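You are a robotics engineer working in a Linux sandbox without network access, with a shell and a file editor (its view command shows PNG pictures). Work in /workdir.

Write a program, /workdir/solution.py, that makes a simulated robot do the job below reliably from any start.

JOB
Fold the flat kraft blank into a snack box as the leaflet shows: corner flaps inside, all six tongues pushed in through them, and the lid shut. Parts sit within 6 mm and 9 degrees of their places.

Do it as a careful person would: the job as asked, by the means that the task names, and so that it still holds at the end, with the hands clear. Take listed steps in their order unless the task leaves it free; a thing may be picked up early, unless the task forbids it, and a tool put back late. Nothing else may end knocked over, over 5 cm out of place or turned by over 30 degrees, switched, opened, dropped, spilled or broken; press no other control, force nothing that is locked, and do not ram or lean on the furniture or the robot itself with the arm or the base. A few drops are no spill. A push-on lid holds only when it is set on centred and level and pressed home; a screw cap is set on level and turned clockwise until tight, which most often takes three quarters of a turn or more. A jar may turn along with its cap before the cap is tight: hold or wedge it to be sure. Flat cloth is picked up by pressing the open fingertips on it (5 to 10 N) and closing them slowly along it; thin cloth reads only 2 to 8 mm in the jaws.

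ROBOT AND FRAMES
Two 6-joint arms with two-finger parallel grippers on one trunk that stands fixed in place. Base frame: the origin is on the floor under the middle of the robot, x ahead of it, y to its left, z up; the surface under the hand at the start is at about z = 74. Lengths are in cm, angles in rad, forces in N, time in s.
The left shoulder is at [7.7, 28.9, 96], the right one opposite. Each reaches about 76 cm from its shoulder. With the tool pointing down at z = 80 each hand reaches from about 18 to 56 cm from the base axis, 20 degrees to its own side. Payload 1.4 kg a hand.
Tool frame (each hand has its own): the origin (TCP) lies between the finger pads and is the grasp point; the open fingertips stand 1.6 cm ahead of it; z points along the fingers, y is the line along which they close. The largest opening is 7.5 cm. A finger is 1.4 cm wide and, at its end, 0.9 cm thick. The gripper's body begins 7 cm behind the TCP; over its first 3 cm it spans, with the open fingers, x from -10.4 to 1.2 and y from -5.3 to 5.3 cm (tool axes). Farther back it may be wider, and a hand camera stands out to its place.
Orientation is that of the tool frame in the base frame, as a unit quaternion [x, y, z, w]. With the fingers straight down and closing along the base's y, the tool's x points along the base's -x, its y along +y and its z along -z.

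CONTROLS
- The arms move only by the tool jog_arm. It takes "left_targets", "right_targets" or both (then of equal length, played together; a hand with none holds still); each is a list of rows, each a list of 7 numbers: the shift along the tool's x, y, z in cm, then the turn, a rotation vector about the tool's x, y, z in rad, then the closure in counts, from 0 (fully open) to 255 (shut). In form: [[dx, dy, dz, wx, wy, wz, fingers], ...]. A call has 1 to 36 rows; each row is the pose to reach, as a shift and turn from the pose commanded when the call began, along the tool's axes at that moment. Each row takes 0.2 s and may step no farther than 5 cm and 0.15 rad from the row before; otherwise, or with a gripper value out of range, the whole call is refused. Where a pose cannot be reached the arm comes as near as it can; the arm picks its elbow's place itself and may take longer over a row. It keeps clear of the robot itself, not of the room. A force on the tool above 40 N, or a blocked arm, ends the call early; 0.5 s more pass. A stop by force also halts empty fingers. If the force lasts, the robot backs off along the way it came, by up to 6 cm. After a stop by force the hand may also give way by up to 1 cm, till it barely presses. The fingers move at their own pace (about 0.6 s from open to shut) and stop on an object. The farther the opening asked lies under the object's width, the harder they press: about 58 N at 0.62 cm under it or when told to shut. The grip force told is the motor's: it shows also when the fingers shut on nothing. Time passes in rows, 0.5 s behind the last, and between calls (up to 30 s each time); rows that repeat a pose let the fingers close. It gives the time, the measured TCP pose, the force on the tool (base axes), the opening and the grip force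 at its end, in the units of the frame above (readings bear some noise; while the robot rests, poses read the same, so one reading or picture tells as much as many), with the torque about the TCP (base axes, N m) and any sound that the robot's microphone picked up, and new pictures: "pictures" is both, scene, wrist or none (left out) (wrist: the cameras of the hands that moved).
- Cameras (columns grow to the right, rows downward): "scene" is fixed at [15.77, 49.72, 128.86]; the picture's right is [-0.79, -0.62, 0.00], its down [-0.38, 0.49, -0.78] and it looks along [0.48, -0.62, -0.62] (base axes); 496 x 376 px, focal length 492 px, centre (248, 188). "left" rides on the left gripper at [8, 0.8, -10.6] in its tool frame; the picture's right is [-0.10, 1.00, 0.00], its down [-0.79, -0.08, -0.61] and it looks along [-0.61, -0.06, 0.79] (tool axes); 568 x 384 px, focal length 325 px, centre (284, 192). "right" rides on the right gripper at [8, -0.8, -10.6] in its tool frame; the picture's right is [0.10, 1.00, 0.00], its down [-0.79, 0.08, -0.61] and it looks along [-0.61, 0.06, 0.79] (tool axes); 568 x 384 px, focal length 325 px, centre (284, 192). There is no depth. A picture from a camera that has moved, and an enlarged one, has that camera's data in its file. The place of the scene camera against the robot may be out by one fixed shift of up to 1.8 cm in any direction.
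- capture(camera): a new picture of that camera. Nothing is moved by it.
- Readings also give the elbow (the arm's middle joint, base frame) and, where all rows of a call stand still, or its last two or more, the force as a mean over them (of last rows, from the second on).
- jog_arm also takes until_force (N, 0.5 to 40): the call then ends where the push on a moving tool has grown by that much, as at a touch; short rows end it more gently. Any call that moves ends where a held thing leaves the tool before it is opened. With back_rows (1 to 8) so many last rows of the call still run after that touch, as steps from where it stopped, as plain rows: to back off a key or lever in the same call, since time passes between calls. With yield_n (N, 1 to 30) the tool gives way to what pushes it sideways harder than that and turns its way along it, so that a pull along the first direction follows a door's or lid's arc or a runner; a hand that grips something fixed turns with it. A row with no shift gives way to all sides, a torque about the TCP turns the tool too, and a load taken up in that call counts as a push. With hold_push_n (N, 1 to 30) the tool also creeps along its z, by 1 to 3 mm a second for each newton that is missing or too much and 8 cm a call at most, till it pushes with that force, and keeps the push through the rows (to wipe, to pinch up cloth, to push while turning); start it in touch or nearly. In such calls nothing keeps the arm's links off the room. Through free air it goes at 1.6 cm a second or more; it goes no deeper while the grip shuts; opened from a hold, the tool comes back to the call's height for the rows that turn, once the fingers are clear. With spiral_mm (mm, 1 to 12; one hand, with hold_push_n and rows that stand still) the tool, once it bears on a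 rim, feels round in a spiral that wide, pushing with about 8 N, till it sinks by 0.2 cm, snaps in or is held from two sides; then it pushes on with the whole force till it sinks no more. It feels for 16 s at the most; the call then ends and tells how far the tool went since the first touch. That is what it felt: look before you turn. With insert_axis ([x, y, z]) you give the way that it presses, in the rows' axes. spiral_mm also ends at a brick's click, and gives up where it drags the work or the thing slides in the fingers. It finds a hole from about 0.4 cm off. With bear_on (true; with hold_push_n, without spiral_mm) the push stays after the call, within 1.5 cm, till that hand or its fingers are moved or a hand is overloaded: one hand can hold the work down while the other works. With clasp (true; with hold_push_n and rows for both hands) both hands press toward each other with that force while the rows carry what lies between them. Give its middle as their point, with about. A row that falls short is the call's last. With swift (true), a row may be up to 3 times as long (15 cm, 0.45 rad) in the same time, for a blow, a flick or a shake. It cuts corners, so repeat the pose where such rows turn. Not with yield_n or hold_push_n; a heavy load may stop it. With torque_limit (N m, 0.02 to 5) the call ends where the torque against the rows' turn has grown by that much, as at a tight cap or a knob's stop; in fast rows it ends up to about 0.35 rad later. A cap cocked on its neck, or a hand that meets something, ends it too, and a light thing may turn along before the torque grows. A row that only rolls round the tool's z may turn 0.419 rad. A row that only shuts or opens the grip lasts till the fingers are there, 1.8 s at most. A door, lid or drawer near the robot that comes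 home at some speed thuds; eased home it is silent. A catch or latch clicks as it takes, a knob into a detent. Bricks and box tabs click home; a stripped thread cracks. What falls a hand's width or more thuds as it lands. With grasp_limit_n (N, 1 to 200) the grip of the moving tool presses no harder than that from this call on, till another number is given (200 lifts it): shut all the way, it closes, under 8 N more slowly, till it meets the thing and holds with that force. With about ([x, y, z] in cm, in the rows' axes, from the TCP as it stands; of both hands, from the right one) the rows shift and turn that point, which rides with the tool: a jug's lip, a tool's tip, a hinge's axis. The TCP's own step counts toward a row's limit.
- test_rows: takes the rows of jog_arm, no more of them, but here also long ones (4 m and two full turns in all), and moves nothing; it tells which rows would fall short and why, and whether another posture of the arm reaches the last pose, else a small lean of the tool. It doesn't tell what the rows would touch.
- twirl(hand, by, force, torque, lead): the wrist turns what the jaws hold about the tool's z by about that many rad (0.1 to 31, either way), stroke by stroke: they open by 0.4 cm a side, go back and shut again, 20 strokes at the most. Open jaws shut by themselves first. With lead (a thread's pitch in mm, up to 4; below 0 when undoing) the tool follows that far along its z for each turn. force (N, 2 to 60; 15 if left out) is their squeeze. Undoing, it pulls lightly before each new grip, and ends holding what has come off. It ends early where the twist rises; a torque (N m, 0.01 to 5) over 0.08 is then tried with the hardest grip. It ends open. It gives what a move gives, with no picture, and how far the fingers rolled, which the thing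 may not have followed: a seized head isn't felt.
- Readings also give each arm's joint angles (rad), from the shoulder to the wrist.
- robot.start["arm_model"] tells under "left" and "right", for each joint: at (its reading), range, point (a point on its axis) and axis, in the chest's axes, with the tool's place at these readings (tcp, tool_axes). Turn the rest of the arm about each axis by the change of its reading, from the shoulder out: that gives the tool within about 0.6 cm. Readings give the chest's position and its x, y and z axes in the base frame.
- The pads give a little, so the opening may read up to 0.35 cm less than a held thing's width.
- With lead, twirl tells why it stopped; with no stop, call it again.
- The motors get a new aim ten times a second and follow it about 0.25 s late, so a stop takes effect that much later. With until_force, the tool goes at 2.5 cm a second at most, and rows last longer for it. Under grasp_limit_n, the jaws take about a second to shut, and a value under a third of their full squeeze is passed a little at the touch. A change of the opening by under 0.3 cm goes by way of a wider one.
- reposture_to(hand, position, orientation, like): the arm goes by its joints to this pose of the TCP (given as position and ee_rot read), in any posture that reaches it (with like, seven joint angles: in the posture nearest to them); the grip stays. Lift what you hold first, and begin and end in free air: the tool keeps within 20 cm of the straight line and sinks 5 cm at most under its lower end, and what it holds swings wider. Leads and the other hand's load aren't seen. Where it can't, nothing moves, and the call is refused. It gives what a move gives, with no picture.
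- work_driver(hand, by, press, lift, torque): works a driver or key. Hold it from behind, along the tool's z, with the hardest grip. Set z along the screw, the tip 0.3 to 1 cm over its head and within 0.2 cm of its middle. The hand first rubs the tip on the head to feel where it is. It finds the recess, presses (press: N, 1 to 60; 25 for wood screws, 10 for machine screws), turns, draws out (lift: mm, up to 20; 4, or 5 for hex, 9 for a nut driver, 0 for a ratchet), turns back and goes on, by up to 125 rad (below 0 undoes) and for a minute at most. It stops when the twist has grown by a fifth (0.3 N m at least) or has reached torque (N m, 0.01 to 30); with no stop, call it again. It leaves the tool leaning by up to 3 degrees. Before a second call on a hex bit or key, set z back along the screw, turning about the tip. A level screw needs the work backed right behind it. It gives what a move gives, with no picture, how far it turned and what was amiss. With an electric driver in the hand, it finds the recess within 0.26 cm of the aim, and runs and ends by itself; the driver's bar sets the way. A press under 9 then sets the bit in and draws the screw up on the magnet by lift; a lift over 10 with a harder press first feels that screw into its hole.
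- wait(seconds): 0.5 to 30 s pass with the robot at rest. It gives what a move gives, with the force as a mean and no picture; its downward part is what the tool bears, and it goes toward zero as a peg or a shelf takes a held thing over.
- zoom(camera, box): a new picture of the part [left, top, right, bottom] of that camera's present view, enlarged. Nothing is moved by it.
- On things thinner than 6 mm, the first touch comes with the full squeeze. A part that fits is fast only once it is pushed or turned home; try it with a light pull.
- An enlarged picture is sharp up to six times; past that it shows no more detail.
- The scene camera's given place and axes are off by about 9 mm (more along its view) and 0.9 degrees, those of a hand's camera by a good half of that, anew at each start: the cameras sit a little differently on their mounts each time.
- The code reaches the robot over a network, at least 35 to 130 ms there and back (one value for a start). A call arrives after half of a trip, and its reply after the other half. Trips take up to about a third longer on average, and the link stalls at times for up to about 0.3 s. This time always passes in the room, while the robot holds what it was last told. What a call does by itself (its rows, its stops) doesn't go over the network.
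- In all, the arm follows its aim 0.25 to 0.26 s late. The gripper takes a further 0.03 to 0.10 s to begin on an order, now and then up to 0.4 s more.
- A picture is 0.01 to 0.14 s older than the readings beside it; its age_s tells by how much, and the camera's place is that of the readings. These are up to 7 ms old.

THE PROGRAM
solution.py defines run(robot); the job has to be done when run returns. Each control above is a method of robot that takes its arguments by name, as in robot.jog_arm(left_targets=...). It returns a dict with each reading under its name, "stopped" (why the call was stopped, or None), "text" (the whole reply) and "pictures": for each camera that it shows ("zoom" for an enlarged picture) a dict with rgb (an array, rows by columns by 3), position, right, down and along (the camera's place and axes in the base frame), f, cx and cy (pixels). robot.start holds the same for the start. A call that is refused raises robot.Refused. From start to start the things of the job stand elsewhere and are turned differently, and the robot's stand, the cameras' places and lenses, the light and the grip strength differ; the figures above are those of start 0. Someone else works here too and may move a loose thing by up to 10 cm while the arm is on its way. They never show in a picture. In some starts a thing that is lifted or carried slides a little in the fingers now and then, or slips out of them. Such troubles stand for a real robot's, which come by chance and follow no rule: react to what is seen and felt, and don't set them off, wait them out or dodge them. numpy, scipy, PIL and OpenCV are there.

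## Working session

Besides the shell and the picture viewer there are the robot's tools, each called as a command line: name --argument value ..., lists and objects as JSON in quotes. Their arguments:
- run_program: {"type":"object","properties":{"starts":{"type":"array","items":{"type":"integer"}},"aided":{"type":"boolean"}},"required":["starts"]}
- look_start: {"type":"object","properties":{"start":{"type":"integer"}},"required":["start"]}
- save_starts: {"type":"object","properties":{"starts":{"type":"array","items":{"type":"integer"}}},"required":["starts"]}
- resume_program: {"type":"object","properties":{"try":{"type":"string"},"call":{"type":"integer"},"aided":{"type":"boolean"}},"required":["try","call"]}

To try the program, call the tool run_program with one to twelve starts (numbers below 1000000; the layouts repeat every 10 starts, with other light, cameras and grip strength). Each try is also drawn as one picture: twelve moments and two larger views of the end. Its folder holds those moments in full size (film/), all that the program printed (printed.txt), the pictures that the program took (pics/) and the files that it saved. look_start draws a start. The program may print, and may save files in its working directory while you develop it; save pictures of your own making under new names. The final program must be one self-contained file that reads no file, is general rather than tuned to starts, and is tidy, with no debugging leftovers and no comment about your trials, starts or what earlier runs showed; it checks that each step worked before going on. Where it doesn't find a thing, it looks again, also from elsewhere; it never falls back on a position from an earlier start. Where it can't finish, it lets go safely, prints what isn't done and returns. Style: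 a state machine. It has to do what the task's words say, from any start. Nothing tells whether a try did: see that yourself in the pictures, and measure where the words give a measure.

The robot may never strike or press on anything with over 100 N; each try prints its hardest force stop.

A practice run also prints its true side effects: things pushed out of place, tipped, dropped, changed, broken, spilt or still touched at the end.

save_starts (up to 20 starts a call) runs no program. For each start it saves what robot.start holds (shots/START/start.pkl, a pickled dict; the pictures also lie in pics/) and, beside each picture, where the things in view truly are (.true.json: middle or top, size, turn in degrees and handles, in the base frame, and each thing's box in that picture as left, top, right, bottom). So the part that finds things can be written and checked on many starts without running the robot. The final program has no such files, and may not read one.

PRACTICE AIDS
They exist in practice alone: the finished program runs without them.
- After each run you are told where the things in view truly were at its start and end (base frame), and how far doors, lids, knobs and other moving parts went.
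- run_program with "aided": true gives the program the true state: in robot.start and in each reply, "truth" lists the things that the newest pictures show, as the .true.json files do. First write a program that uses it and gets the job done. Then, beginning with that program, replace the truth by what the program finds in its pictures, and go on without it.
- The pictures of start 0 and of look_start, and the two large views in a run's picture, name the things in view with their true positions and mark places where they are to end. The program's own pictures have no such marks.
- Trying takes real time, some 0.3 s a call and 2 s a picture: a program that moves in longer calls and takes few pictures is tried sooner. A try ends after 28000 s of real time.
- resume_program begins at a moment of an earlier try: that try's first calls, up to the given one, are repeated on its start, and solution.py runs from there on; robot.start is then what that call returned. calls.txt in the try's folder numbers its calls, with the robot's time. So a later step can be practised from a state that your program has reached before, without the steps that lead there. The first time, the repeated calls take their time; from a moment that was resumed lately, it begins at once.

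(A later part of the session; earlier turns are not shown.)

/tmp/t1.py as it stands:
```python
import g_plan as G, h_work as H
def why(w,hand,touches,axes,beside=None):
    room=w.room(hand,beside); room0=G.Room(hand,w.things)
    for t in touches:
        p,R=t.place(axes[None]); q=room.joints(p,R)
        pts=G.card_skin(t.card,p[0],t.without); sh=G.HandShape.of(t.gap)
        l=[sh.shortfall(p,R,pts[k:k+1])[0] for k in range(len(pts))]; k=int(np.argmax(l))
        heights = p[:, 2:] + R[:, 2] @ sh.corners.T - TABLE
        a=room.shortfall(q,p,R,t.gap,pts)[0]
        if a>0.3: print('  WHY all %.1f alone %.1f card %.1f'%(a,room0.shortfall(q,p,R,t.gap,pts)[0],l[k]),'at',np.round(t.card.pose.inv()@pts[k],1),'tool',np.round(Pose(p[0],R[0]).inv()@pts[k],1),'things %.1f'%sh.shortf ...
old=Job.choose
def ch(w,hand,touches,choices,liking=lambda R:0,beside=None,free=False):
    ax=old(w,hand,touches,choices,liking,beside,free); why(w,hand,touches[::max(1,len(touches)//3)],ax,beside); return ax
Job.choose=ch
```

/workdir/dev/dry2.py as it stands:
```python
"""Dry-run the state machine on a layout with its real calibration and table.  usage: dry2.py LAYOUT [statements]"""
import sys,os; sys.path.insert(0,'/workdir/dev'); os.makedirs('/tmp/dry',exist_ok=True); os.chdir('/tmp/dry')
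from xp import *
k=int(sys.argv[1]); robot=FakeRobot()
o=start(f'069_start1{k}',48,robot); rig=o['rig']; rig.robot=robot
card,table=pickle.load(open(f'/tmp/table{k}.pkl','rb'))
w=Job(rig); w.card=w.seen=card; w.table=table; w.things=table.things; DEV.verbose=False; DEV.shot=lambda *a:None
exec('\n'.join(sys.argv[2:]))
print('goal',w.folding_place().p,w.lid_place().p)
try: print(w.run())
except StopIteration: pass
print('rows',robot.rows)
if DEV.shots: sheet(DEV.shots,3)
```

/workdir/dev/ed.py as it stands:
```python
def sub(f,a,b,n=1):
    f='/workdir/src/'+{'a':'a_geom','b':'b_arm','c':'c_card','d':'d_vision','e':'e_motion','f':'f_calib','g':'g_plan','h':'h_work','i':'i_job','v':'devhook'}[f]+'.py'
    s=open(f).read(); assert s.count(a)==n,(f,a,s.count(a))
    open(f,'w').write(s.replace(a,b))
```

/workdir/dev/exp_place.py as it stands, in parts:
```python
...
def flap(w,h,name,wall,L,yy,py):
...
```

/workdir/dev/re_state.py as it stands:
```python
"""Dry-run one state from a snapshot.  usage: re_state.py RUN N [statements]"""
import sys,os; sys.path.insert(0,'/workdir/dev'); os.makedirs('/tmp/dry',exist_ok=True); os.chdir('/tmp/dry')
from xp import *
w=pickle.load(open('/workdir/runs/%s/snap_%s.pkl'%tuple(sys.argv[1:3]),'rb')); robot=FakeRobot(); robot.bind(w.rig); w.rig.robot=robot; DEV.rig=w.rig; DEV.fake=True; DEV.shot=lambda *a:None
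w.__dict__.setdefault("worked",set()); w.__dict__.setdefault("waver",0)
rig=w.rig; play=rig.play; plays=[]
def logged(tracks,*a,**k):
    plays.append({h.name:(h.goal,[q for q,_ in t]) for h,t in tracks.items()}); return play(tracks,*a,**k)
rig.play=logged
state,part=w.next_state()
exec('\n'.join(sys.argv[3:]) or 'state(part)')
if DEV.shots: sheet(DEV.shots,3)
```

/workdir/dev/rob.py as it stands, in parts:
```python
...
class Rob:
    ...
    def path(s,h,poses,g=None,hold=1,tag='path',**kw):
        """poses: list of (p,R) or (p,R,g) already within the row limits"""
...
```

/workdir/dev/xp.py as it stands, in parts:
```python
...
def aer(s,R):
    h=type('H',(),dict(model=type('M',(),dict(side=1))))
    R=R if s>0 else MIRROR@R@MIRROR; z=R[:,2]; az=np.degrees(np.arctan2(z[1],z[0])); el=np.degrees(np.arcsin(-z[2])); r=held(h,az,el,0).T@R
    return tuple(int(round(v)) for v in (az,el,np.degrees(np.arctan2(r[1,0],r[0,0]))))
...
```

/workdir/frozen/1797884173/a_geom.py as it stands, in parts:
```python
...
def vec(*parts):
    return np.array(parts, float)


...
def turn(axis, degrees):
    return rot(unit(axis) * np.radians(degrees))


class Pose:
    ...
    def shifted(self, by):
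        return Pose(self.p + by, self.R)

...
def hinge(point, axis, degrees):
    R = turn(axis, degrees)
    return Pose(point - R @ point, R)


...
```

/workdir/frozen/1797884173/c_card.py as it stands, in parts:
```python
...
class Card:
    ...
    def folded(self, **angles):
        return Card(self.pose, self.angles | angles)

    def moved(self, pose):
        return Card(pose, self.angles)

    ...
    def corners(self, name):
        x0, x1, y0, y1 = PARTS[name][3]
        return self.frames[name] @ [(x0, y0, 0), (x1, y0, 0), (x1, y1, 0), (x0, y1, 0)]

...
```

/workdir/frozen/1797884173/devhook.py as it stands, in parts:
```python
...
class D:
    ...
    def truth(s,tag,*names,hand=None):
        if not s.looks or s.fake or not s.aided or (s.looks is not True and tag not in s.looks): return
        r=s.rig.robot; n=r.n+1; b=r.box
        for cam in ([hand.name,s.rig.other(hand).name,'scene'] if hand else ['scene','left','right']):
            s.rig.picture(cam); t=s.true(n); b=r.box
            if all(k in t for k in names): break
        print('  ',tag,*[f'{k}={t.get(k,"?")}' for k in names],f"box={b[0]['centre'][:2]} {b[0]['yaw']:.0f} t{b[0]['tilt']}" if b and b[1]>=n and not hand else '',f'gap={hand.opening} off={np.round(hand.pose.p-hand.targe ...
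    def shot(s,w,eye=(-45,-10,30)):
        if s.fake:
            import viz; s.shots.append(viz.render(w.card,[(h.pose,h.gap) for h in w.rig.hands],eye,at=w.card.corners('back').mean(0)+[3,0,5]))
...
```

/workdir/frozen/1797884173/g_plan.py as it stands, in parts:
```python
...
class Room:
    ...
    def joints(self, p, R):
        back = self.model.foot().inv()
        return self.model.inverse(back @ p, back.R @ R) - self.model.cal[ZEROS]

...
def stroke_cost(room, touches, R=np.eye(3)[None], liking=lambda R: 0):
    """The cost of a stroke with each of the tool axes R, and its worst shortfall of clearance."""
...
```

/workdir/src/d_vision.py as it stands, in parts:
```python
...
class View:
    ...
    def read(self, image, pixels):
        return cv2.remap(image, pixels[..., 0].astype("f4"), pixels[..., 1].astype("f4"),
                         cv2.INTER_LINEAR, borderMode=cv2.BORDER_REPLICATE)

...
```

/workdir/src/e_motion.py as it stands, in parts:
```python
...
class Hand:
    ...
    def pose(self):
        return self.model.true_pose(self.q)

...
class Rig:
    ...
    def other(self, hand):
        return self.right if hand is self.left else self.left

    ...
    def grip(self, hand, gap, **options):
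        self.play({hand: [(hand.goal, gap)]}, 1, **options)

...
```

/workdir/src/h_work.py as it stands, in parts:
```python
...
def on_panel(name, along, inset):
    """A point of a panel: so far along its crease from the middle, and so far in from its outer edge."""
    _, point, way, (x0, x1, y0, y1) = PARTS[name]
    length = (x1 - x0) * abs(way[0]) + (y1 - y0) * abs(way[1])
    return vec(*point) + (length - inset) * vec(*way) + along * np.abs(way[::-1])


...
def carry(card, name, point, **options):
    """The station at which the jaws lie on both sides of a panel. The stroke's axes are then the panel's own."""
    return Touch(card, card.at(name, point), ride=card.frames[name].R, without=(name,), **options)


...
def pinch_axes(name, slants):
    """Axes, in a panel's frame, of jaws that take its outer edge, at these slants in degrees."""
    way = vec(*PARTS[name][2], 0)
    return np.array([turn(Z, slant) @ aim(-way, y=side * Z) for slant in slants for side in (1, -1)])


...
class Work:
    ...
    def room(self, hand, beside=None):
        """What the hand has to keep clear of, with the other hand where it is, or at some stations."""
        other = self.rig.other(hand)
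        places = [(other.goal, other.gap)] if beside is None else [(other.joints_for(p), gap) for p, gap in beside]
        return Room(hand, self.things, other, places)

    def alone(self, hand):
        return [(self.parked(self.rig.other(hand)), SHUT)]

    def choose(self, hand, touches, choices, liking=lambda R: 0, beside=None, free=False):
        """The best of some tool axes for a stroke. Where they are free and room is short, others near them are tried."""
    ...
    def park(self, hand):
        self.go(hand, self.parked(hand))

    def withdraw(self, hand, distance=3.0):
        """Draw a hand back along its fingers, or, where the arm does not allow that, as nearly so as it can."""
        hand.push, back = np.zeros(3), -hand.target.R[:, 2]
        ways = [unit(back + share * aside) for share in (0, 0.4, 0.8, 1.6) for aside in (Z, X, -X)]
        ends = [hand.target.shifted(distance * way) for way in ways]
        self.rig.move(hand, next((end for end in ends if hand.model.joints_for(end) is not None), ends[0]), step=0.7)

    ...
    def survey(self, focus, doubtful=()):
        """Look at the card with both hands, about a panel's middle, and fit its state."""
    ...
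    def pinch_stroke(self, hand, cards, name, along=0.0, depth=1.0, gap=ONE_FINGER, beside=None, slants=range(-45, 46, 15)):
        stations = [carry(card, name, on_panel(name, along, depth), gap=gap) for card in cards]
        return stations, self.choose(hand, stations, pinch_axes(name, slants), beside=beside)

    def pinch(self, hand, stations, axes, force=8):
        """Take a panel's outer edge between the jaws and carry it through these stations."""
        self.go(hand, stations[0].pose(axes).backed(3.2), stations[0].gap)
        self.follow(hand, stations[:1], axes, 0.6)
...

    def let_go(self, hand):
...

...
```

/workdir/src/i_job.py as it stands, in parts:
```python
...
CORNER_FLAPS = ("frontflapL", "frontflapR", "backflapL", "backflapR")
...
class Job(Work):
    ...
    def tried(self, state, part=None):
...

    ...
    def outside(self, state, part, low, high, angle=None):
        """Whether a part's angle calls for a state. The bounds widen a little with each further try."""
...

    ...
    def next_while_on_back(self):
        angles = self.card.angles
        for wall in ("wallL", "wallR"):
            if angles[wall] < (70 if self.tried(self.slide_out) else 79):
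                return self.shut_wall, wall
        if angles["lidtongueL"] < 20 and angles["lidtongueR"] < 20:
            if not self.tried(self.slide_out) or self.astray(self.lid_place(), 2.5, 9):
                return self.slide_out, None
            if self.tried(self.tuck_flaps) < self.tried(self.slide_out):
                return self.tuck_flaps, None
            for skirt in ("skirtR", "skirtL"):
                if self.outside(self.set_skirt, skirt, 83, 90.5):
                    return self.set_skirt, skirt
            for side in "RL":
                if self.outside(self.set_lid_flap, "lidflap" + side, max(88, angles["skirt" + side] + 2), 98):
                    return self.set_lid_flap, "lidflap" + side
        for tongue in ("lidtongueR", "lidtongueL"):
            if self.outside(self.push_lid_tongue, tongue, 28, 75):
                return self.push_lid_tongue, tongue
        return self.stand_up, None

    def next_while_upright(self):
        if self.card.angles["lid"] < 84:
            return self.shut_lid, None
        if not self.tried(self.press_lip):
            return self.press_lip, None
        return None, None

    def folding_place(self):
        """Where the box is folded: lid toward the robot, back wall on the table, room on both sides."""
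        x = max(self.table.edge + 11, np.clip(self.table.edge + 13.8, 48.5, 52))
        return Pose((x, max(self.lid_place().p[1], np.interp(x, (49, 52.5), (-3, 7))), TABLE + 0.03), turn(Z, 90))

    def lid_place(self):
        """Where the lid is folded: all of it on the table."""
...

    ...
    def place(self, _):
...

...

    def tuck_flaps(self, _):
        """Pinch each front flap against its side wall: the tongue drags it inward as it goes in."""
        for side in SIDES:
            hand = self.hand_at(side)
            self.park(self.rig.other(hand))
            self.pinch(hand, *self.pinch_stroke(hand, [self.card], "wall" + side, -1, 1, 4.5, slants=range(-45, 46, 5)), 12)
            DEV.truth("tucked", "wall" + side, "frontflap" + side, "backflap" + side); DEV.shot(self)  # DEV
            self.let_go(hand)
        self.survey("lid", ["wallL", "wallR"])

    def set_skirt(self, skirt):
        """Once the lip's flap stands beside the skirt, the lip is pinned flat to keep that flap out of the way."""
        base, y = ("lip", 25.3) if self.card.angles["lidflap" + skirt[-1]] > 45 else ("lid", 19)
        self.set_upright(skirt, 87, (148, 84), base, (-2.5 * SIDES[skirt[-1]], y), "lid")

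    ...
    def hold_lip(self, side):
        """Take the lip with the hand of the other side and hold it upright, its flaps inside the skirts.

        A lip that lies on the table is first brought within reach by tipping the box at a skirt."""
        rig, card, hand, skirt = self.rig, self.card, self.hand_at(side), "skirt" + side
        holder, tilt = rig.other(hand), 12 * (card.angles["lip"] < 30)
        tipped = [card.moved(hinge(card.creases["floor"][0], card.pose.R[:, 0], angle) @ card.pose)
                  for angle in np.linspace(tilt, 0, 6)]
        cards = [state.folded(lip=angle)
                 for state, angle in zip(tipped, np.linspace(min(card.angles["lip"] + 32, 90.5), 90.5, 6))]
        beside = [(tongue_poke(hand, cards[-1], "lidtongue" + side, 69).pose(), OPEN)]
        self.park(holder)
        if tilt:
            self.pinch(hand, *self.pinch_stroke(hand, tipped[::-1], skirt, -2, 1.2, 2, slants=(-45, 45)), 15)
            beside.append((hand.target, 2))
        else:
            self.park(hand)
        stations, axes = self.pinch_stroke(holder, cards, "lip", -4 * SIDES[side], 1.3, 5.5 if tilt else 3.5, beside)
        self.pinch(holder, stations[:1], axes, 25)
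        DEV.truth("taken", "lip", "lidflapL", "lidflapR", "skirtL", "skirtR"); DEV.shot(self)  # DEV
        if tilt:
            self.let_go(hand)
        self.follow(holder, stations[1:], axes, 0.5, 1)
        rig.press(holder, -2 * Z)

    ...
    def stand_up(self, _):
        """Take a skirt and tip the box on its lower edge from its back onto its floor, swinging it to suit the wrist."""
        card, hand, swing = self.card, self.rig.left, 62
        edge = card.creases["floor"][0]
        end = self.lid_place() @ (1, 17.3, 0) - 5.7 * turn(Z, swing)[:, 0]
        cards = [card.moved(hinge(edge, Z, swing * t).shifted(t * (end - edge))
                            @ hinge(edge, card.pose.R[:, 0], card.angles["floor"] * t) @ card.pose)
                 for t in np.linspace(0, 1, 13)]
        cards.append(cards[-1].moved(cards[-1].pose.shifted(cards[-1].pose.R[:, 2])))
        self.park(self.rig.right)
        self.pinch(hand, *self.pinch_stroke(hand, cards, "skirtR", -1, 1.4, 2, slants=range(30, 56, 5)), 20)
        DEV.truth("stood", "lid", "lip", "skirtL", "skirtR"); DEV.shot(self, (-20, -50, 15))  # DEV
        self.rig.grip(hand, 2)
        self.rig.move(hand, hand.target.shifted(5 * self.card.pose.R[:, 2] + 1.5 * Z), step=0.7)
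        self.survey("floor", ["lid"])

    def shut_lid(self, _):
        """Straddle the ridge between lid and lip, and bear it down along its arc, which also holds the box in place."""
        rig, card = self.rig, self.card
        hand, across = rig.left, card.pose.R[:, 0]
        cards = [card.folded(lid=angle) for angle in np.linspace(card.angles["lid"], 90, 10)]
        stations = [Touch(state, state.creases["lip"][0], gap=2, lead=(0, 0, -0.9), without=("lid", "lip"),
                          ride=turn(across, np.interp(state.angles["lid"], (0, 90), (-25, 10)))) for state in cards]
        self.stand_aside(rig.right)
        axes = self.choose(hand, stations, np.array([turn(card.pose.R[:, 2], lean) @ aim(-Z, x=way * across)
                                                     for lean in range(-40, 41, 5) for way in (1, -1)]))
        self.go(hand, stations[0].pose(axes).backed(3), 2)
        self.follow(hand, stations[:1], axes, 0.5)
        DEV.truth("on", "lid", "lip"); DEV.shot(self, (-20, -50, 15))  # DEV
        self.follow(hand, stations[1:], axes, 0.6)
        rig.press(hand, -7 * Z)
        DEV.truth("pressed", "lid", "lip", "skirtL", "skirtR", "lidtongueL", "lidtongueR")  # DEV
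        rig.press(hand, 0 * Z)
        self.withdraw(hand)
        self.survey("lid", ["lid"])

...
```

```bash
cd /workdir; cat dev/re_seen.py dev/seen.py; cat dev/xp.py | head -80; grep -A4 "STATE.*stand_up" runs/076_start3*/log.txt | cut -c1-260
```

```text
import sys; sys.path.insert(0,'/workdir/dev')
from seen import *
for path in sys.argv[1:]:
    card,views,t=loadseen(path); t0=time.time()
    fit=recognise(card,views,[n for n in PANELS[1:] if abs(t.get(n,card.angles[n])-card.angles[n])>15 or n.startswith('wall')]); c=fit.card
    print(os.path.basename(path),fit.support(),'%.1fs'%(time.time()-t0),*[f"{n}={a:.0f}({t[n]:.0f})" for n,a in c.angles.items() if abs(t.get(n,a)-a)>2.5])
from xp import *
def loadseen(path):
    card,vs,t=pickle.load(open(path,'rb'))
    return card,[View(dict(rgb=rgb,f=f,cx=c[0]+.5,cy=c[1]+.5),P) for rgb,f,c,P in vs],t
"""Experiment helpers."""
from viz import *
from i_job import *
from devhook import DEV
def collar(x,y):
    a=np.linspace(0,6.28,60); return np.array([(x+7.7*np.cos(t),y+7.7*np.sin(t),z) for t in a for z in (75.5,77.4)])
class FakeRobot:
    """Follows commands exactly; for dry runs."""
    Refused=RuntimeError
    def __init__(s): s.start={}; s.hands=None; s.fake=True
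    def bind(s,rig):
        s.rig=rig; s.P={h.name:h.sent for h in rig.hands}; s.g={h.name:h.gap for h in rig.hands}; s.frames=[]; s.rows=0
    def reply(s):
        r=dict(stopped=None,text='',pictures={})
        for h in s.rig.hands:
            n=h.name; q=h.goal; P=h.model.forward(q)[0].backed(TIP)
            r.update({n+'_position':P.p,n+'_ee_rot':Rotation.from_matrix(P.R).as_quat(),n+'_joint angles':np.insert(q,2,0),n+'_opening':h.gap,n+'_force':np.zeros(3)})
        return r
    def jog_arm(s,**k):
        s.rows+=len(k.get('left_targets') or k.get('right_targets')); return s.reply()
    def wait(s,**k): return s.reply()
    def capture(s,camera,**k):
        p=dict(rgb=np.zeros((4,4,3),'u1'),f=300,cx=2,cy=2)
        return dict(stopped=None,text='',pictures={camera:p,'zoom':p})
    zoom=capture
def start(run,n,robot):
    o=load(run,n,robot); DEV.rig=o['rig']
    if isinstance(robot,FakeRobot): robot.bind(o['rig']); DEV.fake=True
    return o
def aer(s,R):
    h=type('H',(),dict(model=type('M',(),dict(side=1))))
    R=R if s>0 else MIRROR@R@MIRROR; z=R[:,2]; az=np.degrees(np.arctan2(z[1],z[0])); el=np.degrees(np.arcsin(-z[2])); r=held(h,az,el,0).T@R
    return tuple(int(round(v)) for v in (az,el,np.degrees(np.arctan2(r[1,0],r[0,0]))))
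def suf(h): return 'R' if h.model.side>0 else 'L'
def keep(w): snap(dict(rig=w.rig,card=(w.card.pose,w.card.angles),things=w.things),w.rig)
def resume(run,n,robot,cls=Job):
    o=start(run,n,robot); return cls(o['rig'],Card(*o['card']),o['things'])
def tv(rig,*names,cams=('left','right','scene')):
    r=rig.robot
    if isinstance(r.r,FakeRobot): return [0]*len(names)
    n=r.n+1
    for c in cams:
        rig.picture(c); t=DEV.true(n)
        if all(k in t for k in names): break
    return [t.get(k,'?') for k in names]
def boxat(rig):
    b=rig.robot.box
    return '' if b is None else f"box={b[0]['centre']} {b[0]['yaw']} t{b[0]['tilt']}"
def drive(w,stop=None,limit=12,troubles=2):
    import traceback
    for _ in range(limit):
        state,arg=w.next_state()
        if state is None or state.__name__==stop: break
        print('STATE',state.__name__,arg)
        try: state(arg)
        except Trouble as e:
            print('TROUBLE',str(e)[:300]); traceback.print_exc(limit=-2,file=sys.stdout); troubles-=1
            if troubles<0 or DEV.fake: break
            for h in w.rig.hands:
                w.rig.press(h,0*Z); w.rig.grip(h,max(h.gap,ONE_FINGER)); w.withdraw(h)
            w.survey('floor',PANELS)
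        keep(w)
runs/076_start30/log.txt:STATE 871 stand_up  t=1270 cpu=141
runs/076_start30/log.txt-   stood lid=0.2 lip=83.1 skirtL=90.9 skirtR=90.6 box=[46.4, 1.1] 149 t0 
runs/076_start30/log.txt-  SEEN 887 t=1299 (641, 766) [43.3 -3. ] 150.1 lid=5 backflapL=83(90) fronttongueL=66(46) lidtongueL=44(54) backflapR=86(90) lidflapR=89(94) fronttongueR=68(46) lidtongueR=40(46)
runs/076_start30/log.txt-STATE 887 shut_lid  t=1299 cpu=148
runs/076_start30/log.txt-   pressed lid=91.3 lip=83.7 skirtL=90.8 skirtR=90.6 lidtongueL=25.8 lidtongueR=25.4 box=[46.5, 0.3] 150 t0 
--
runs/076_start35/log.txt:STATE 862 stand_up  t=1391 cpu=171
runs/076_start35/log.txt-   stood lid=0.7 lip=83.1 skirtL=89.1 skirtR=90.3 box=[45.9, -1.2] 158 t0 
runs/076_start35/log.txt-  SEEN 877 t=1422 (576, 713) [44.2 -6.4] 158.1 frontflapL=87(90) backflapL=85(89) lidflapL=90(93) fronttongueL=66(45) lidtongueL=36(45) fronttongueR=65(40) lidtongueR=43(45)
runs/076_start35/log.txt-STATE 877 shut_lid  t=1422 cpu=179
runs/076_start35/log.txt-   pressed lid=91.3 lip=83.7 skirtL=89.1 skirtR=90.3 lidtongueL=32.2 lidtongueR=25.8 box=[46.4, -1.9] 158 t0 
--
runs/076_start36/log.txt:STATE 797 stand_up  t=1095 cpu=92
runs/076_start36/log.txt-   stood lid=6.5 lip=83.2 skirtL=84.7 skirtR=91.5 box=[46.6, -1.1] 153 t5 
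runs/076_start36/log.txt-  SEEN 812 t=1128 (623, 738) [43.9 -5.6] 154.9 lid=3 lip=82(83) frontflapL=91 backflapL=74(90) skirtL=87(85) lidflapL=91(94) fronttongueL=66(50) lidtongueL=34(41) frontflapR=91 lidflapR=88(96) fronttongueR=67(50) lidtongueR=40(50)
runs/076_start36/log.txt-STATE 812 shut_lid  t=1128 cpu=99
runs/076_start36/log.txt-   pressed lid=91.3 lip=83.7 skirtL=84.6 skirtR=91.0 lidtongueL=31.9 lidtongueR=25.8 box=[47.1, -2.4] 154 t0 
--
runs/076_start37/log.txt:STATE 872 stand_up  t=1314 cpu=149
runs/076_start37/log.txt-   stood lid=0.2 lip=83.3 skirtL=90.9 skirtR=90.0 box=[47.0, 1.5] 150 t0 
runs/076_start37/log.txt-  SEEN 888 t=1342 (636, 780) [43.4 -2.9] 150.5 lid=2 frontflapL=89 backflapL=79(89) fronttongueL=68(58) lidtongueL=40(42) frontflapR=87(90) backflapR=86(90) lidflapR=91(92) fronttongueR=67(48) lidtongueR=35(41)
runs/076_start37/log.txt-STATE 888 shut_lid  t=1342 cpu=156
runs/076_start37/log.txt-   pressed lid=91.3 lip=83.8 skirtL=90.8 skirtR=89.9 lidtongueL=24.7 lidtongueR=32.7 box=[46.9, 0.6] 150 t0 
--
runs/076_start38/log.txt:STATE 1058 stand_up  t=1666 cpu=228
runs/076_start38/log.txt-   stood lid=6.8 lip=84.2 skirtL=88.4 skirtR=81.4 box=[46.5, 7.2] 155 t6 
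runs/076_start38/log.txt-  SEEN 1073 t=1707 (504, 631) [43.7  2.4] 156.2 lid=3 frontflapL=85(90) backflapL=82(89) fronttongueL=65(58) lidtongueL=38(42) skirtR=80(81) fronttongueR=64(47) backtongueR=67(71)
runs/076_start38/log.txt-STATE 1073 shut_lid  t=1707 cpu=237
runs/076_start38/log.txt-   pressed lid=73.7 lip=91.7 skirtL=88.0 skirtR=81.4 lidtongueL=? lidtongueR=39.2 box=[48.1, 5.2] 157 t0 
--
runs/076_start39/log.txt:STATE 753 stand_up  t=1059 cpu=107
runs/076_start39/log.txt-   stood lid=0.4 lip=83.2 skirtL=84.5 skirtR=90.1 box=[46.5, 6.5] 150 t1 
runs/076_start39/log.txt-  SEEN 768 t=1106 (558, 658) [43.5  1. ] 148.9 lid=3 frontflapL=85(90) fronttongueL=66(48) lidtongueL=40(44) backflapR=93(90) backtongueR=64(67) lidtongueR=38(43)
runs/076_start39/log.txt-STATE 768 shut_lid  t=1106 cpu=115
runs/076_start39/log.txt-   pressed lid=91.3 lip=83.6 skirtL=84.5 skirtR=90.1 lidtongueL=33.1 lidtongueR=? box=[46.8, 5.5] 150 t0 
```

```bash
cd /workdir; cat > /tmp/e1.py <<'EOF'
import sys; sys.path.insert(0,'dev')
from ed import sub
sub('i','''            if self.tried(self.tuck_flaps) < self.tried(self.slide_out):
                return self.tuck_flaps, None
''','')
sub('i','''        if self.card.angles["lid"] < 84:
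            return self.shut_lid, None
''','''        for flap in CORNER_FLAPS[:2] if self.card.angles["lid"] < 25 else ():
            if not self.tried(self.tuck_flap, flap) or self.outside(self.tuck_flap, flap, 0, 97):
                return self.tuck_flap, flap
        if self.card.angles["lid"] < 84:
            return self.shut_lid, None
''')
s=open('src/i_job.py').read()
a=s.index('    def tuck_flaps(self, _):'); b=s.index('    def set_skirt(')
s=s[:a]+s[b:]
s=s.replace('''    def shut_lid(self, _):''','''    def tuck_flap(self, flap):
        """Pinch a front flap against its side wall: the tongue has dragged it inward on its way through.

        The fingers' wide side is kept raised, where it is clear of the tongue."""
        wall, card = "wall" + flap[-1], self.card.folded(**{flap: 90})
        stations = [carry(card, wall, on_panel(wall, -0.9, 1.1), gap=4.5)]
        choices = pinch_axes(wall, range(-45, 46, 5))
        choices = choices[choices[:, :2, 0] @ PARTS[wall][2] <= 0]
        hand = min(self.rig.hands, key=lambda hand: stroke_cost(self.room(hand, self.alone(hand)), stations, choices)[0].min())
        self.park(self.rig.other(hand))
        self.pinch(hand, stations, self.choose(hand, stations, choices), 12)
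        DEV.truth("tucked", wall, flap, "fronttongue" + flap[-1], hand=hand); DEV.shot(self)  # DEV
        self.rig.grip(hand, 3.5)
        self.withdraw(hand)
        self.survey("floor", [flap])

    def shut_lid(self, _):''')
s=s.replace('''self.pinch_stroke(holder, cards, "lip", -4 * SIDES[side], 1.3, 5.5 if tilt else 3.5, beside)''','''self.pinch_stroke(holder, cards, "lip", -3 * SIDES[side], 1.3, 5.5 if tilt else 3.5, beside,
                                           range(-45, 46, 5))''')
open('src/i_job.py','w').write(s)
EOF
python3 /tmp/e1.py; for r in "076_start30 887" "076_start35 877" "076_start36 812" "076_start39 768"; do python3 dev/re_state.py $r "from collections import Counter; w.misses=Counter(); [setattr(h,'checks',100) for h in w.rig.hands]; DEV.verbose=True" "exec(open('/tmp/t1.py').read())" "w.tuck_flap('frontflapL'); w.tuck_flap('frontflapR')"; echo; done
```

```text
   choose R (-60, 70, 0) 9.5/2.9
  WHY all 2.9 alone 2.9 card 2.9 at [-7.1 20.4  4. ] tool [ -0.6  -0.2 -10. ] things -2.8 table -5.9 [ 0.54  1.16  0.72  0.99  1.42 -0.51]
   choose L (-80, 78, -15) -0.3/-1.5
   choose R (-65, 62, 0) -0.1/-1.0
   choose L (-120, 45, 0) -0.0/-0.2
   choose L (-80, 78, -15) -0.3/-1.5
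   choose R (-65, 62, 0) -0.1/-1.0

   choose R (-69, 70, -1) 8.9/2.7
  WHY all 2.7 alone 2.7 card 2.7 at [-7.4 22.7  0.5] tool [  1.8  -0.4 -13.2] things -2.9 table -5.8 [ 0.48  1.15  0.75  1.04  1.31 -0.64]
   choose L (-65, 78, 0) -0.3/-1.7
   choose R (-65, 62, 0) -0.1/-1.5
   choose L (-112, 45, 0) -0.2/-0.8
   choose L (-65, 78, 0) -0.3/-1.7
   choose R (-65, 62, 0) -0.1/-1.5

   choose R (-65, 70, 0) 8.9/2.7
  WHY all 2.7 alone 2.7 card 2.7 at [-7.3 20.5  3.8] tool [ -0.4  -0.3 -10.2] things -3.2 table -5.8 [ 0.48  1.16  0.71  1.02  1.35 -0.62]
   choose L (-65, 78, 0) -0.3/-2.7
   choose R (-65, 62, 0) -0.1/-1.4
   choose L (-115, 45, 0) -0.2/-0.6
   choose L (-65, 78, 0) -0.3/-2.7
   choose R (-65, 62, 0) -0.1/-1.4

   choose R (-58, 65, 1) 9.2/2.8
  WHY all 2.8 alone 2.8 card 2.8 at [-7.8 19.9  3.3] tool [-0.7 -1.  -9.7] things -2.5 table -5.7 [ 0.62  1.1   0.84  0.75  1.41 -0.41]
   choose L (-65, 78, 0) -0.3/-2.7
   choose R (-65, 62, 0) -0.1/-0.9
   choose L (-121, 45, 0) 0.2/-0.4
   choose L (-65, 78, 0) -0.3/-2.7
   choose R (-65, 62, 0) -0.1/-0.9
numpy/_core/fromnumeric.py:3860: RuntimeWarning: Mean of empty slice.
  return _methods._mean(a, axis=axis, dtype=dtype,
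numpy/_core/_methods.py:144: RuntimeWarning: invalid value encountered in divide
  ret = ret.dtype.type(ret / rcount)
numpy/_core/fromnumeric.py:3860: RuntimeWarning: Mean of empty slice.
  return _methods._mean(a, axis=axis, dtype=dtype,
numpy/_core/_methods.py:144: RuntimeWarning: invalid value encountered in divide
  ret = ret.dtype.type(ret / rcount)
numpy/_core/fromnumeric.py:3860: RuntimeWarning: Mean of empty slice.
  return _methods._mean(a, axis=axis, dtype=dtype,
numpy/_core/_methods.py:144: RuntimeWarning: invalid value encountered in divide
  ret = ret.dtype.type(ret / rcount)
numpy/_core/fromnumeric.py:3860: RuntimeWarning: Mean of empty slice.
  return _methods._mean(a, axis=axis, dtype=dtype,
numpy/_core/_methods.py:144: RuntimeWarning: invalid value encountered in divide
  ret = ret.dtype.type(ret / rcount)
```

```bash
cd /workdir; cat > /tmp/t2.py <<'EOF'
import warnings; warnings.simplefilter('ignore')
from collections import Counter; w.misses=Counter(); [setattr(h,'checks',100) for h in w.rig.hands]
c0=w.card; mid=c0.corners('floor').mean(0); yaw0=np.degrees(np.arctan2(c0.pose.R[1,0],c0.pose.R[0,0]))
print(mid,yaw0)
for dx,dy in ((0,0),(0,-4),(-3,0)):
  for yaw in (150,160,170,180):
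    card=c0.moved(hinge(mid,Z,yaw-yaw0).shifted(vec(dx,dy,0))@c0.pose); out=[]
    for wall in ('wallR','wallL'):
        stations=[carry(card, wall, on_panel(wall, -0.9, 1.1), gap=4.5)]
        choices = pinch_axes(wall, range(-55, 56, 5)); choices = choices[choices[:, :2, 0] @ PARTS[wall][2] <= 0]
        h=w.rig.left; cost,worst=stroke_cost(w.room(h,w.alone(h)),stations,choices); k=np.argmin(cost)
        out.append(f"{wall} {aer(1,stations[0].ride@choices[k])} {cost[k]:.1f}/{worst[k]:.1f}")
    print(dx,dy,yaw,*out)
EOF
for r in "076_start30 887" "076_start39 768"; do python3 dev/re_state.py $r "exec(open('/tmp/t2.py').read())"; echo; done; sed -n 1,40p src/b_arm.py
```

```text
[46.11  1.9  74.07] 150.11914898273128
0 0 150 wallR (-120, 40, 0) -0.2/-0.8 wallL (60, 35, 0) inf/inf
0 0 160 wallR (-110, 40, 0) -0.2/-0.8 wallL (70, 35, 0) inf/inf
0 0 170 wallR (-100, 40, 0) -0.2/-0.8 wallL (-100, 40, 0) -0.2/-0.8
0 0 180 wallR (-90, 40, 0) -0.2/-0.8 wallL (-90, 40, 0) -0.2/-0.8
0 -4 150 wallR (-120, 40, 0) -0.2/-0.8 wallL (60, 35, 0) inf/inf
0 -4 160 wallR (-110, 40, 0) -0.2/-0.8 wallL (70, 35, 0) inf/inf
0 -4 170 wallR (-100, 40, 0) -0.2/-0.8 wallL (-100, 40, 0) -0.2/-0.8
0 -4 180 wallR (-90, 40, 0) -0.2/-0.8 wallL (-90, 40, 0) -0.2/-0.8
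-3 0 150 wallR (-120, 40, 0) -0.2/-0.8 wallL (60, 35, 0) inf/inf
-3 0 160 wallR (-110, 40, 0) -0.2/-0.8 wallL (-110, 40, 0) -0.2/-0.8
-3 0 170 wallR (-100, 40, 0) -0.2/-0.8 wallL (-100, 40, 0) -0.2/-0.8
-3 0 180 wallR (-90, 40, 0) -0.2/-0.8 wallL (-90, 40, 0) -0.2/-0.8

[46.34  5.82 74.08] 148.93286989508536
0 0 150 wallR (-120, 45, 0) 0.2/-0.4 wallL (60, 35, -1) inf/inf
0 0 160 wallR (-110, 40, 0) -0.2/-0.8 wallL (70, 35, -1) inf/inf
0 0 170 wallR (-100, 40, 0) -0.2/-0.8 wallL (-100, 40, 1) -0.2/-0.8
0 0 180 wallR (-90, 40, 0) -0.2/-0.8 wallL (-90, 40, 1) -0.2/-0.8
0 -4 150 wallR (-120, 40, 0) -0.1/-0.8 wallL (60, 35, -1) inf/inf
0 -4 160 wallR (-110, 40, 0) -0.2/-0.8 wallL (70, 35, -1) inf/inf
0 -4 170 wallR (-100, 40, 0) -0.2/-0.8 wallL (-100, 40, 1) -0.2/-0.8
0 -4 180 wallR (-90, 40, 0) -0.2/-0.8 wallL (-90, 40, 1) -0.2/-0.8
-3 0 150 wallR (-120, 45, 0) 0.1/-0.4 wallL (-119, 60, 1) 8.2/2.3
-3 0 160 wallR (-110, 40, 0) -0.2/-0.8 wallL (-110, 40, 1) -0.2/-0.8
-3 0 170 wallR (-100, 40, 0) -0.2/-0.8 wallL (-100, 40, 1) -0.2/-0.8
-3 0 180 wallR (-90, 40, 0) -0.2/-0.8 wallL (-90, 40, 1) -0.2/-0.8

from a_geom import *  # DEV

# ---------------------------------------------------------------- arm model

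TIP = 1.6  # Hand poses in this program are those of the fingertips, this far ahead of the TCP.
JOINT_LOW = vec(-2.583, -1.536, 0.035, -1.536, 0.035, -2.059)
JOINT_HIGH = vec(3.019, 2.059, 3.054, 1.536, 3.107, 2.059)
JOINT_SQUARE = vec(0, 0, np.pi / 2, np.pi / 2, np.pi / 2, 0)
UPPER_ARM, FOREARM, FOREARM_RISE, WRIST_DROP = 26.4, 24.5, 6.0, 7.4
WRIST_IN_HAND = vec(-4.4, 0, -16.625 - TIP)
LINK_MASS = vec(0, 1.47, 0.98, 0.47, 0.4, 0.6)
DOWN = np.diag([-1.0, 1, -1])

# What is calibrated: joint zeros, shift and turn of the arm's foot, sag per N m, shift and turn of the camera.
ZEROS, FOOT, SAG, MOUNT = slice(0, 6), slice(6, 12), slice(12, 16), slice(16, 22)
CAL_MEAN = np.r_[np.zeros(12), np.radians([0.05, 0.05, 0.5, 0.3]), np.zeros(6)]
CAL_SPREAD = np.r_[np.radians([1.5, 1.5, 1.5, 3, 3, 3]), 1, 1, 0.7, np.radians([0.6, 0.8, 0.5]),
                   np.radians([0.1, 0.15, 0.3, 0.3]), 0.4, 0.4, 0.7, np.radians([0.7, 0.7, 0.7])]


class ArmModel:
    """Kinematics of one arm, both as its motors read and, after calibration, as it truly is."""

    def __init__(self, side):
        self.side = side
        y = 30.0 * side
        self.points = np.array([[6, y, 91.9], [8, y, 96], [8, y, 122.4],
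                                [32.5, y, 128.4], [36.45, y, 121], [32.5, y, 117.5]])
        self.axes = np.array([-side * Z, Y, Y, Y, side * X, side * Z])
        self.square = Pose((28.1, y, 104.375 - TIP), DOWN)
        self.cal = CAL_MEAN.copy()
        self.mount = Pose()

    def forward(self, q):
        """The hand's pose, and each joint's point and axis."""
        R, t, points, axes = np.eye(3), np.zeros(3), [], []
        for point, axis, angle in zip(self.points, self.axes, q - JOINT_SQUARE):
            points.append(R @ point + t)
            axes.append(R @ axis)
            step = rot(axis * angle)
```

```bash
cd /workdir; cat > /tmp/t2.py <<'EOF'
import warnings; warnings.simplefilter('ignore')
from collections import Counter; w.misses=Counter(); [setattr(h,'checks',100) for h in w.rig.hands]
self=w; card=w.card; hand=w.rig.left
for swing in (62,75,82,90):
  for dx,dy in ((0,0),(-2,0),(0,-4),(0,4)):
    edge = card.creases["floor"][0]
    end = self.lid_place() @ (1, 17.3, 0) - 5.7 * turn(Z, swing)[:, 0] + vec(dx,dy,0)
    cards = [card.moved(hinge(edge, Z, swing * t).shifted(t * (end - edge)) @ hinge(edge, card.pose.R[:, 0], card.angles["floor"] * t) @ card.pose) for t in np.linspace(0, 1, 13)]
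    stations = [carry(c, "skirtR", on_panel("skirtR", -1, 1.4), gap=2) for c in cards]
    choices=pinch_axes("skirtR", range(20, 56, 5))
    room=w.room(hand,w.alone(hand)); cost,worst=stroke_cost(room,stations,choices); k=np.argmin(cost)
    k2=10
    print(swing,dx,dy,aer(1,stations[-1].ride@choices[k]),f"{cost[k]:.1f}/{worst[k]:.1f}",np.round(room.joints(*stations[-1].place(choices[k:k+1]))[0],2))
EOF
for r in "076_start30 871" "076_start39 753"; do python3 dev/re_state.py $r "exec(open('/tmp/t2.py').read())"; echo; done
```

```text
62 0 0 (-121, 41, -180) -0.1/-0.4 [0.37 0.82 1.5  0.98 0.72 1.34]
62 -2 0 (-121, 41, -180) -0.1/-0.4 [0.39 0.75 1.63 0.9  0.72 1.36]
62 0 -4 (-121, 46, -180) -0.0/-0.3 [0.48 0.81 1.45 0.91 0.79 1.5 ]
62 0 4 (-121, 41, -180) -0.1/-0.4 [0.28 0.81 1.54 1.05 0.75 1.2 ]
75 0 0 (-108, 41, -180) -0.1/-0.4 [0.41 0.66 1.79 0.55 0.71 1.74]
75 -2 0 (-108, 41, -180) -0.1/-0.4 [0.43 0.6  1.9  0.48 0.71 1.77]
75 0 -4 (-108, 41, -180) 0.1/-0.4 [0.5  0.69 1.74 0.47 0.72 1.87]
75 0 4 (-108, 41, -180) -0.1/-0.4 [0.31 0.64 1.82 0.65 0.71 1.59]
82 0 0 (-101, 41, -180) 0.3/-0.4 [0.44 0.59 1.93 0.32 0.74 1.96]
82 -2 0 (-101, 46, -180) 0.4/-0.3 [0.49 0.51 1.99 0.34 0.83 1.99]
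82 0 -4 (-101, 21, 0) inf/inf [ 0.56  0.56  1.97 -0.17  0.5  -0.72]
82 0 4 (-101, 41, -180) -0.1/-0.4 [0.34 0.57 1.96 0.42 0.72 1.81]
90 0 0 (-93, 21, 0) inf/inf [ 0.51  0.47  2.14 -0.36  0.56 -0.6 ]
90 -2 0 (-93, 21, 0) inf/inf [ 0.54  0.43  2.23 -0.43  0.58 -0.57]
90 0 -4 (-93, 21, 0) inf/inf [ 0.6   0.53  2.07 -0.43  0.63 -0.5 ]
90 0 4 (-93, 21, 0) inf/inf [ 0.41  0.42  2.19 -0.24  0.49 -0.74]

62 0 0 (-121, 46, -180) -0.0/-0.1 [0.28 0.8  1.5  1.12 0.87 1.23]
62 -2 0 (-121, 41, -180) -0.1/-0.3 [0.27 0.78 1.6  1.09 0.79 1.19]
62 0 -4 (-121, 46, -180) 0.0/-0.1 [0.37 0.82 1.46 1.07 0.85 1.35]
62 0 4 (-121, 46, -180) -0.0/-0.1 [0.18 0.79 1.53 1.19 0.9  1.11]
75 0 0 (-108, 41, -180) -0.1/-0.3 [0.29 0.68 1.77 0.75 0.75 1.56]
75 -2 0 (-108, 36, -180) -0.1/-0.3 [0.28 0.66 1.88 0.67 0.67 1.55]
75 0 -4 (-108, 41, -180) -0.1/-0.3 [0.38 0.7  1.74 0.66 0.76 1.7 ]
75 0 4 (-108, 36, -180) -0.1/-0.3 [0.17 0.73 1.76 0.88 0.68 1.35]
82 0 0 (-101, 36, -180) -0.1/-0.3 [0.3  0.64 1.93 0.47 0.67 1.77]
82 -2 0 (-101, 36, -180) -0.1/-0.3 [0.31 0.58 2.03 0.4  0.68 1.8 ]
82 0 -4 (-101, 41, -180) 0.3/-0.3 [0.41 0.63 1.88 0.42 0.78 1.92]
82 0 4 (-101, 36, -180) -0.1/-0.3 [0.19 0.64 1.92 0.61 0.67 1.59]
90 0 0 (-93, 21, 0) inf/inf [ 0.38  0.46  2.14 -0.13  0.53 -0.78]
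90 -2 0 (-93, 21, 0) inf/inf [ 0.4   0.41  2.24 -0.2   0.54 -0.75]
90 0 -4 (-93, 21, 0) inf/inf [ 0.48  0.5   2.1  -0.25  0.6  -0.64]
90 0 4 (-93, 36, -180) 0.1/-0.3 [0.22 0.55 2.09 0.3  0.69 1.88]
```

```bash
cd /workdir; cat > /tmp/e1.py <<'EOF'
import sys; sys.path.insert(0,'dev')
from ed import sub
s=open('src/i_job.py').read()
a=s.index('    def tuck_flap(self, flap):'); b=s.index('    def shut_lid(')
s=s[:a]+'''    def tuck_flap(self, flap):
        """Pinch a front flap against its side wall, for the tongue drags it inward on its way through.

        The fingers' wide side is kept raised, clear of the tongue. They also turn the box to face the left hand."""
        hand, wall, card = self.rig.left, "wall" + flap[-1], self.card.folded(**{flap: 90})
        middle = card.corners("floor").mean(0)
        stations = [carry(card.moved(hinge(middle, Z, angle) @ card.pose), wall, on_panel(wall, -0.9, 1.1), gap=4.5)
                    for angle in np.linspace(0, self.askew(), 4)]
        choices = pinch_axes(wall, range(-50, 51, 5))
        self.park(self.rig.right)
        self.pinch(hand, stations, self.choose(hand, stations, choices[choices[:, :2, 0] @ PARTS[wall][2] < 0]), 12)
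        DEV.truth("tucked", wall, flap, "fronttongue" + flap[-1], hand=hand); DEV.shot(self)  # DEV
        self.let_go(hand)
        self.survey("floor", [flap])

'''+s[b:]
s=s.replace('''        for flap in CORNER_FLAPS[:2] if self.card.angles["lid"] < 25 else ():
            if not self.tried(self.tuck_flap, flap) or self.outside(self.tuck_flap, flap, 0, 97):
                return self.tuck_flap, flap
''','''        if self.card.angles["lid"] < 25 and not self.tried(self.shut_lid):
            if abs(self.askew()) > 8:
                return self.tuck_flap, "frontflapR"
            for flap in ("frontflapR", "frontflapL"):
                if not self.tried(self.tuck_flap, flap) or self.outside(self.tuck_flap, flap, 0, 97):
                    return self.tuck_flap, flap
''')
s=s.replace('''    def folding_place(self):''','''    def askew(self):
        """By how many degrees the upright box has to be turned for its front to face left."""
        across = self.card.pose.R[:, 0]
        return np.degrees(np.arctan2(across[1], -across[0])) - 2

    def folding_place(self):''')
s=s.replace("card, hand, swing = self.card, self.rig.left, 62","card, hand, swing = self.card, self.rig.left, 66")
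open('src/i_job.py','w').write(s)
EOF
python3 /tmp/e1.py; for k in 0 1 5 9; do python3 dev/dry2.py $k "exec(open('/tmp/t1.py').read())" 2>&1 | cut -c1-220 | grep -v "^   \(edge\|begun\|risen\|roll\|poke\|HOLD\|drag\)" | tail -32; echo; done
```

```text
goal [48.5   0.3  74.03] [62.9   0.3  74.03]
STATE 0 place  t=0 cpu=1
Traceback (most recent call last):
  File "/workdir/dev/dry2.py", line 10, in <module>
    try: print(w.run())
               ~~~~~^^
  File "/workdir/src/i_job.py", line 30, in run
    state(part)
    ~~~~~^^^^^^
  File "/workdir/src/i_job.py", line 194, in place
    self.survey("back", [self.drag(self.folding_place()), "lid"])
                         ~~~~~~~~~^^^^^^^^^^^^^^^^^^^^^^
  File "/workdir/src/h_work.py", line 531, in drag
    self.pin(other, [card], "floor", (-0.2 * point[0], 3),
    ~~~~~~~~^^^^^^^^^^^^^^^^^^^^^^^^^^^^^^^^^^^^^^^^^^^^^^
  File "/workdir/src/h_work.py", line 238, in pin
    self.park(hand)
    ~~~~~~~~~^^^^^^
  File "/workdir/src/h_work.py", line 219, in park
    self.go(hand, self.parked(hand))
    ~~~~~~~^^^^^^^^^^^^^^^^^^^^^^^^^
  File "/workdir/src/h_work.py", line 201, in go
    if np.linalg.norm(hand.pose.p - pose.p) > 0.5 or hand.checks < 4: DEV.note("LAG", hand.name, hand.pose.p - pose.p, hand.checks)  # DEV
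                                                     ^^^^^^^^^^^
AttributeError: 'Hand' object has no attribute 'checks'. Did you mean: 'check'?

goal [52.5   7.   74.03] [68.5   3.3  74.03]
STATE 0 place  t=0 cpu=1
Traceback (most recent call last):
  File "/workdir/dev/dry2.py", line 10, in <module>
    try: print(w.run())
               ~~~~~^^
  File "/workdir/src/i_job.py", line 30, in run
    state(part)
    ~~~~~^^^^^^
  File "/workdir/src/i_job.py", line 194, in place
    self.survey("back", [self.drag(self.folding_place()), "lid"])
                         ~~~~~~~~~^^^^^^^^^^^^^^^^^^^^^^
  File "/workdir/src/h_work.py", line 531, in drag
    self.pin(other, [card], "floor", (-0.2 * point[0], 3),
    ~~~~~~~~^^^^^^^^^^^^^^^^^^^^^^^^^^^^^^^^^^^^^^^^^^^^^^
  File "/workdir/src/h_work.py", line 238, in pin
    self.park(hand)
    ~~~~~~~~~^^^^^^
  File "/workdir/src/h_work.py", line 219, in park
    self.go(hand, self.parked(hand))
    ~~~~~~~^^^^^^^^^^^^^^^^^^^^^^^^^
  File "/workdir/src/h_work.py", line 201, in go
    if np.linalg.norm(hand.pose.p - pose.p) > 0.5 or hand.checks < 4: DEV.note("LAG", hand.name, hand.pose.p - pose.p, hand.checks)  # DEV
                                                     ^^^^^^^^^^^
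AttributeError: 'Hand' object has no attribute 'checks'. Did you mean: 'check'?

goal [50.8   2.14 74.03] [64.   -3.   74.03]
STATE 0 place  t=0 cpu=1
Traceback (most recent call last):
  File "/workdir/dev/dry2.py", line 10, in <module>
    try: print(w.run())
               ~~~~~^^
  File "/workdir/src/i_job.py", line 30, in run
    state(part)
    ~~~~~^^^^^^
  File "/workdir/src/i_job.py", line 194, in place
    self.survey("back", [self.drag(self.folding_place()), "lid"])
                         ~~~~~~~~~^^^^^^^^^^^^^^^^^^^^^^
  File "/workdir/src/h_work.py", line 531, in drag
    self.pin(other, [card], "floor", (-0.2 * point[0], 3),
    ~~~~~~~~^^^^^^^^^^^^^^^^^^^^^^^^^^^^^^^^^^^^^^^^^^^^^^
  File "/workdir/src/h_work.py", line 238, in pin
    self.park(hand)
    ~~~~~~~~~^^^^^^
  File "/workdir/src/h_work.py", line 219, in park
    self.go(hand, self.parked(hand))
    ~~~~~~~^^^^^^^^^^^^^^^^^^^^^^^^^
  File "/workdir/src/h_work.py", line 201, in go
    if np.linalg.norm(hand.pose.p - pose.p) > 0.5 or hand.checks < 4: DEV.note("LAG", hand.name, hand.pose.p - pose.p, hand.checks)  # DEV
                                                     ^^^^^^^^^^^
AttributeError: 'Hand' object has no attribute 'checks'. Did you mean: 'check'?

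goal [48.5   4.3  74.03] [62.9   4.3  74.03]
STATE 0 place  t=0 cpu=1
Traceback (most recent call last):
  File "/workdir/dev/dry2.py", line 10, in <module>
    try: print(w.run())
               ~~~~~^^
  File "/workdir/src/i_job.py", line 30, in run
    state(part)
    ~~~~~^^^^^^
  File "/workdir/src/i_job.py", line 194, in place
    self.survey("back", [self.drag(self.folding_place()), "lid"])
                         ~~~~~~~~~^^^^^^^^^^^^^^^^^^^^^^
  File "/workdir/src/h_work.py", line 531, in drag
    self.pin(other, [card], "floor", (-0.2 * point[0], 3),
    ~~~~~~~~^^^^^^^^^^^^^^^^^^^^^^^^^^^^^^^^^^^^^^^^^^^^^^
  File "/workdir/src/h_work.py", line 238, in pin
    self.park(hand)
    ~~~~~~~~~^^^^^^
  File "/workdir/src/h_work.py", line 219, in park
    self.go(hand, self.parked(hand))
    ~~~~~~~^^^^^^^^^^^^^^^^^^^^^^^^^
  File "/workdir/src/h_work.py", line 201, in go
    if np.linalg.norm(hand.pose.p - pose.p) > 0.5 or hand.checks < 4: DEV.note("LAG", hand.name, hand.pose.p - pose.p, hand.checks)  # DEV
                                                     ^^^^^^^^^^^
AttributeError: 'Hand' object has no attribute 'checks'. Did you mean: 'check'?
```

```bash
cd /workdir; sed -i "s/^card,table=pickle.load/for h in rig.hands: h.checks=1000\ncard,table=pickle.load/" dev/dry2.py; for k in 0 1 9; do python3 dev/dry2.py $k "exec(open('/tmp/t1.py').read())" 2>&1 | cut -c1-200 | grep  "WHY\|choose\|pick\|TROUBLE\|rows\|Error\|None\|tuck\|shut_lid\|press_lip\|stand_up" | tail -22; echo; done
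```

```text
STATE 0 stand_up  t=47 cpu=47
STATE 0 tuck_flap frontflapR t=48 cpu=48
STATE 0 tuck_flap frontflapL t=49 cpu=49
STATE 0 shut_lid  t=49 cpu=50
STATE 0 press_lip  t=50 cpu=51
None
rows 3541

STATE 0 stand_up  t=31 cpu=31
STATE 0 tuck_flap frontflapR t=31 cpu=32
STATE 0 tuck_flap frontflapL t=32 cpu=33
STATE 0 shut_lid  t=33 cpu=33
STATE 0 press_lip  t=34 cpu=34
None
rows 3671

  WHY all 0.3 alone 0.3 card -3.3 at [ 7.1 10.4  6.3] tool [ 0.7 -1.3  2.6] things -1.7 table -1.7 [-0.05  0.95  1.76  0.63  0.29 -0.15]
  WHY all 0.3 alone 0.3 card -3.3 at [ 7.1 10.4  6.3] tool [ 0.7 -1.3  2.6] things -1.7 table -1.7 [-0.05  0.95  1.76  0.63  0.29 -0.15]
STATE 0 stand_up  t=59 cpu=59
STATE 0 tuck_flap frontflapR t=59 cpu=60
STATE 0 tuck_flap frontflapL t=60 cpu=60
STATE 0 shut_lid  t=61 cpu=61
STATE 0 press_lip  t=62 cpu=62
None
rows 3732
```

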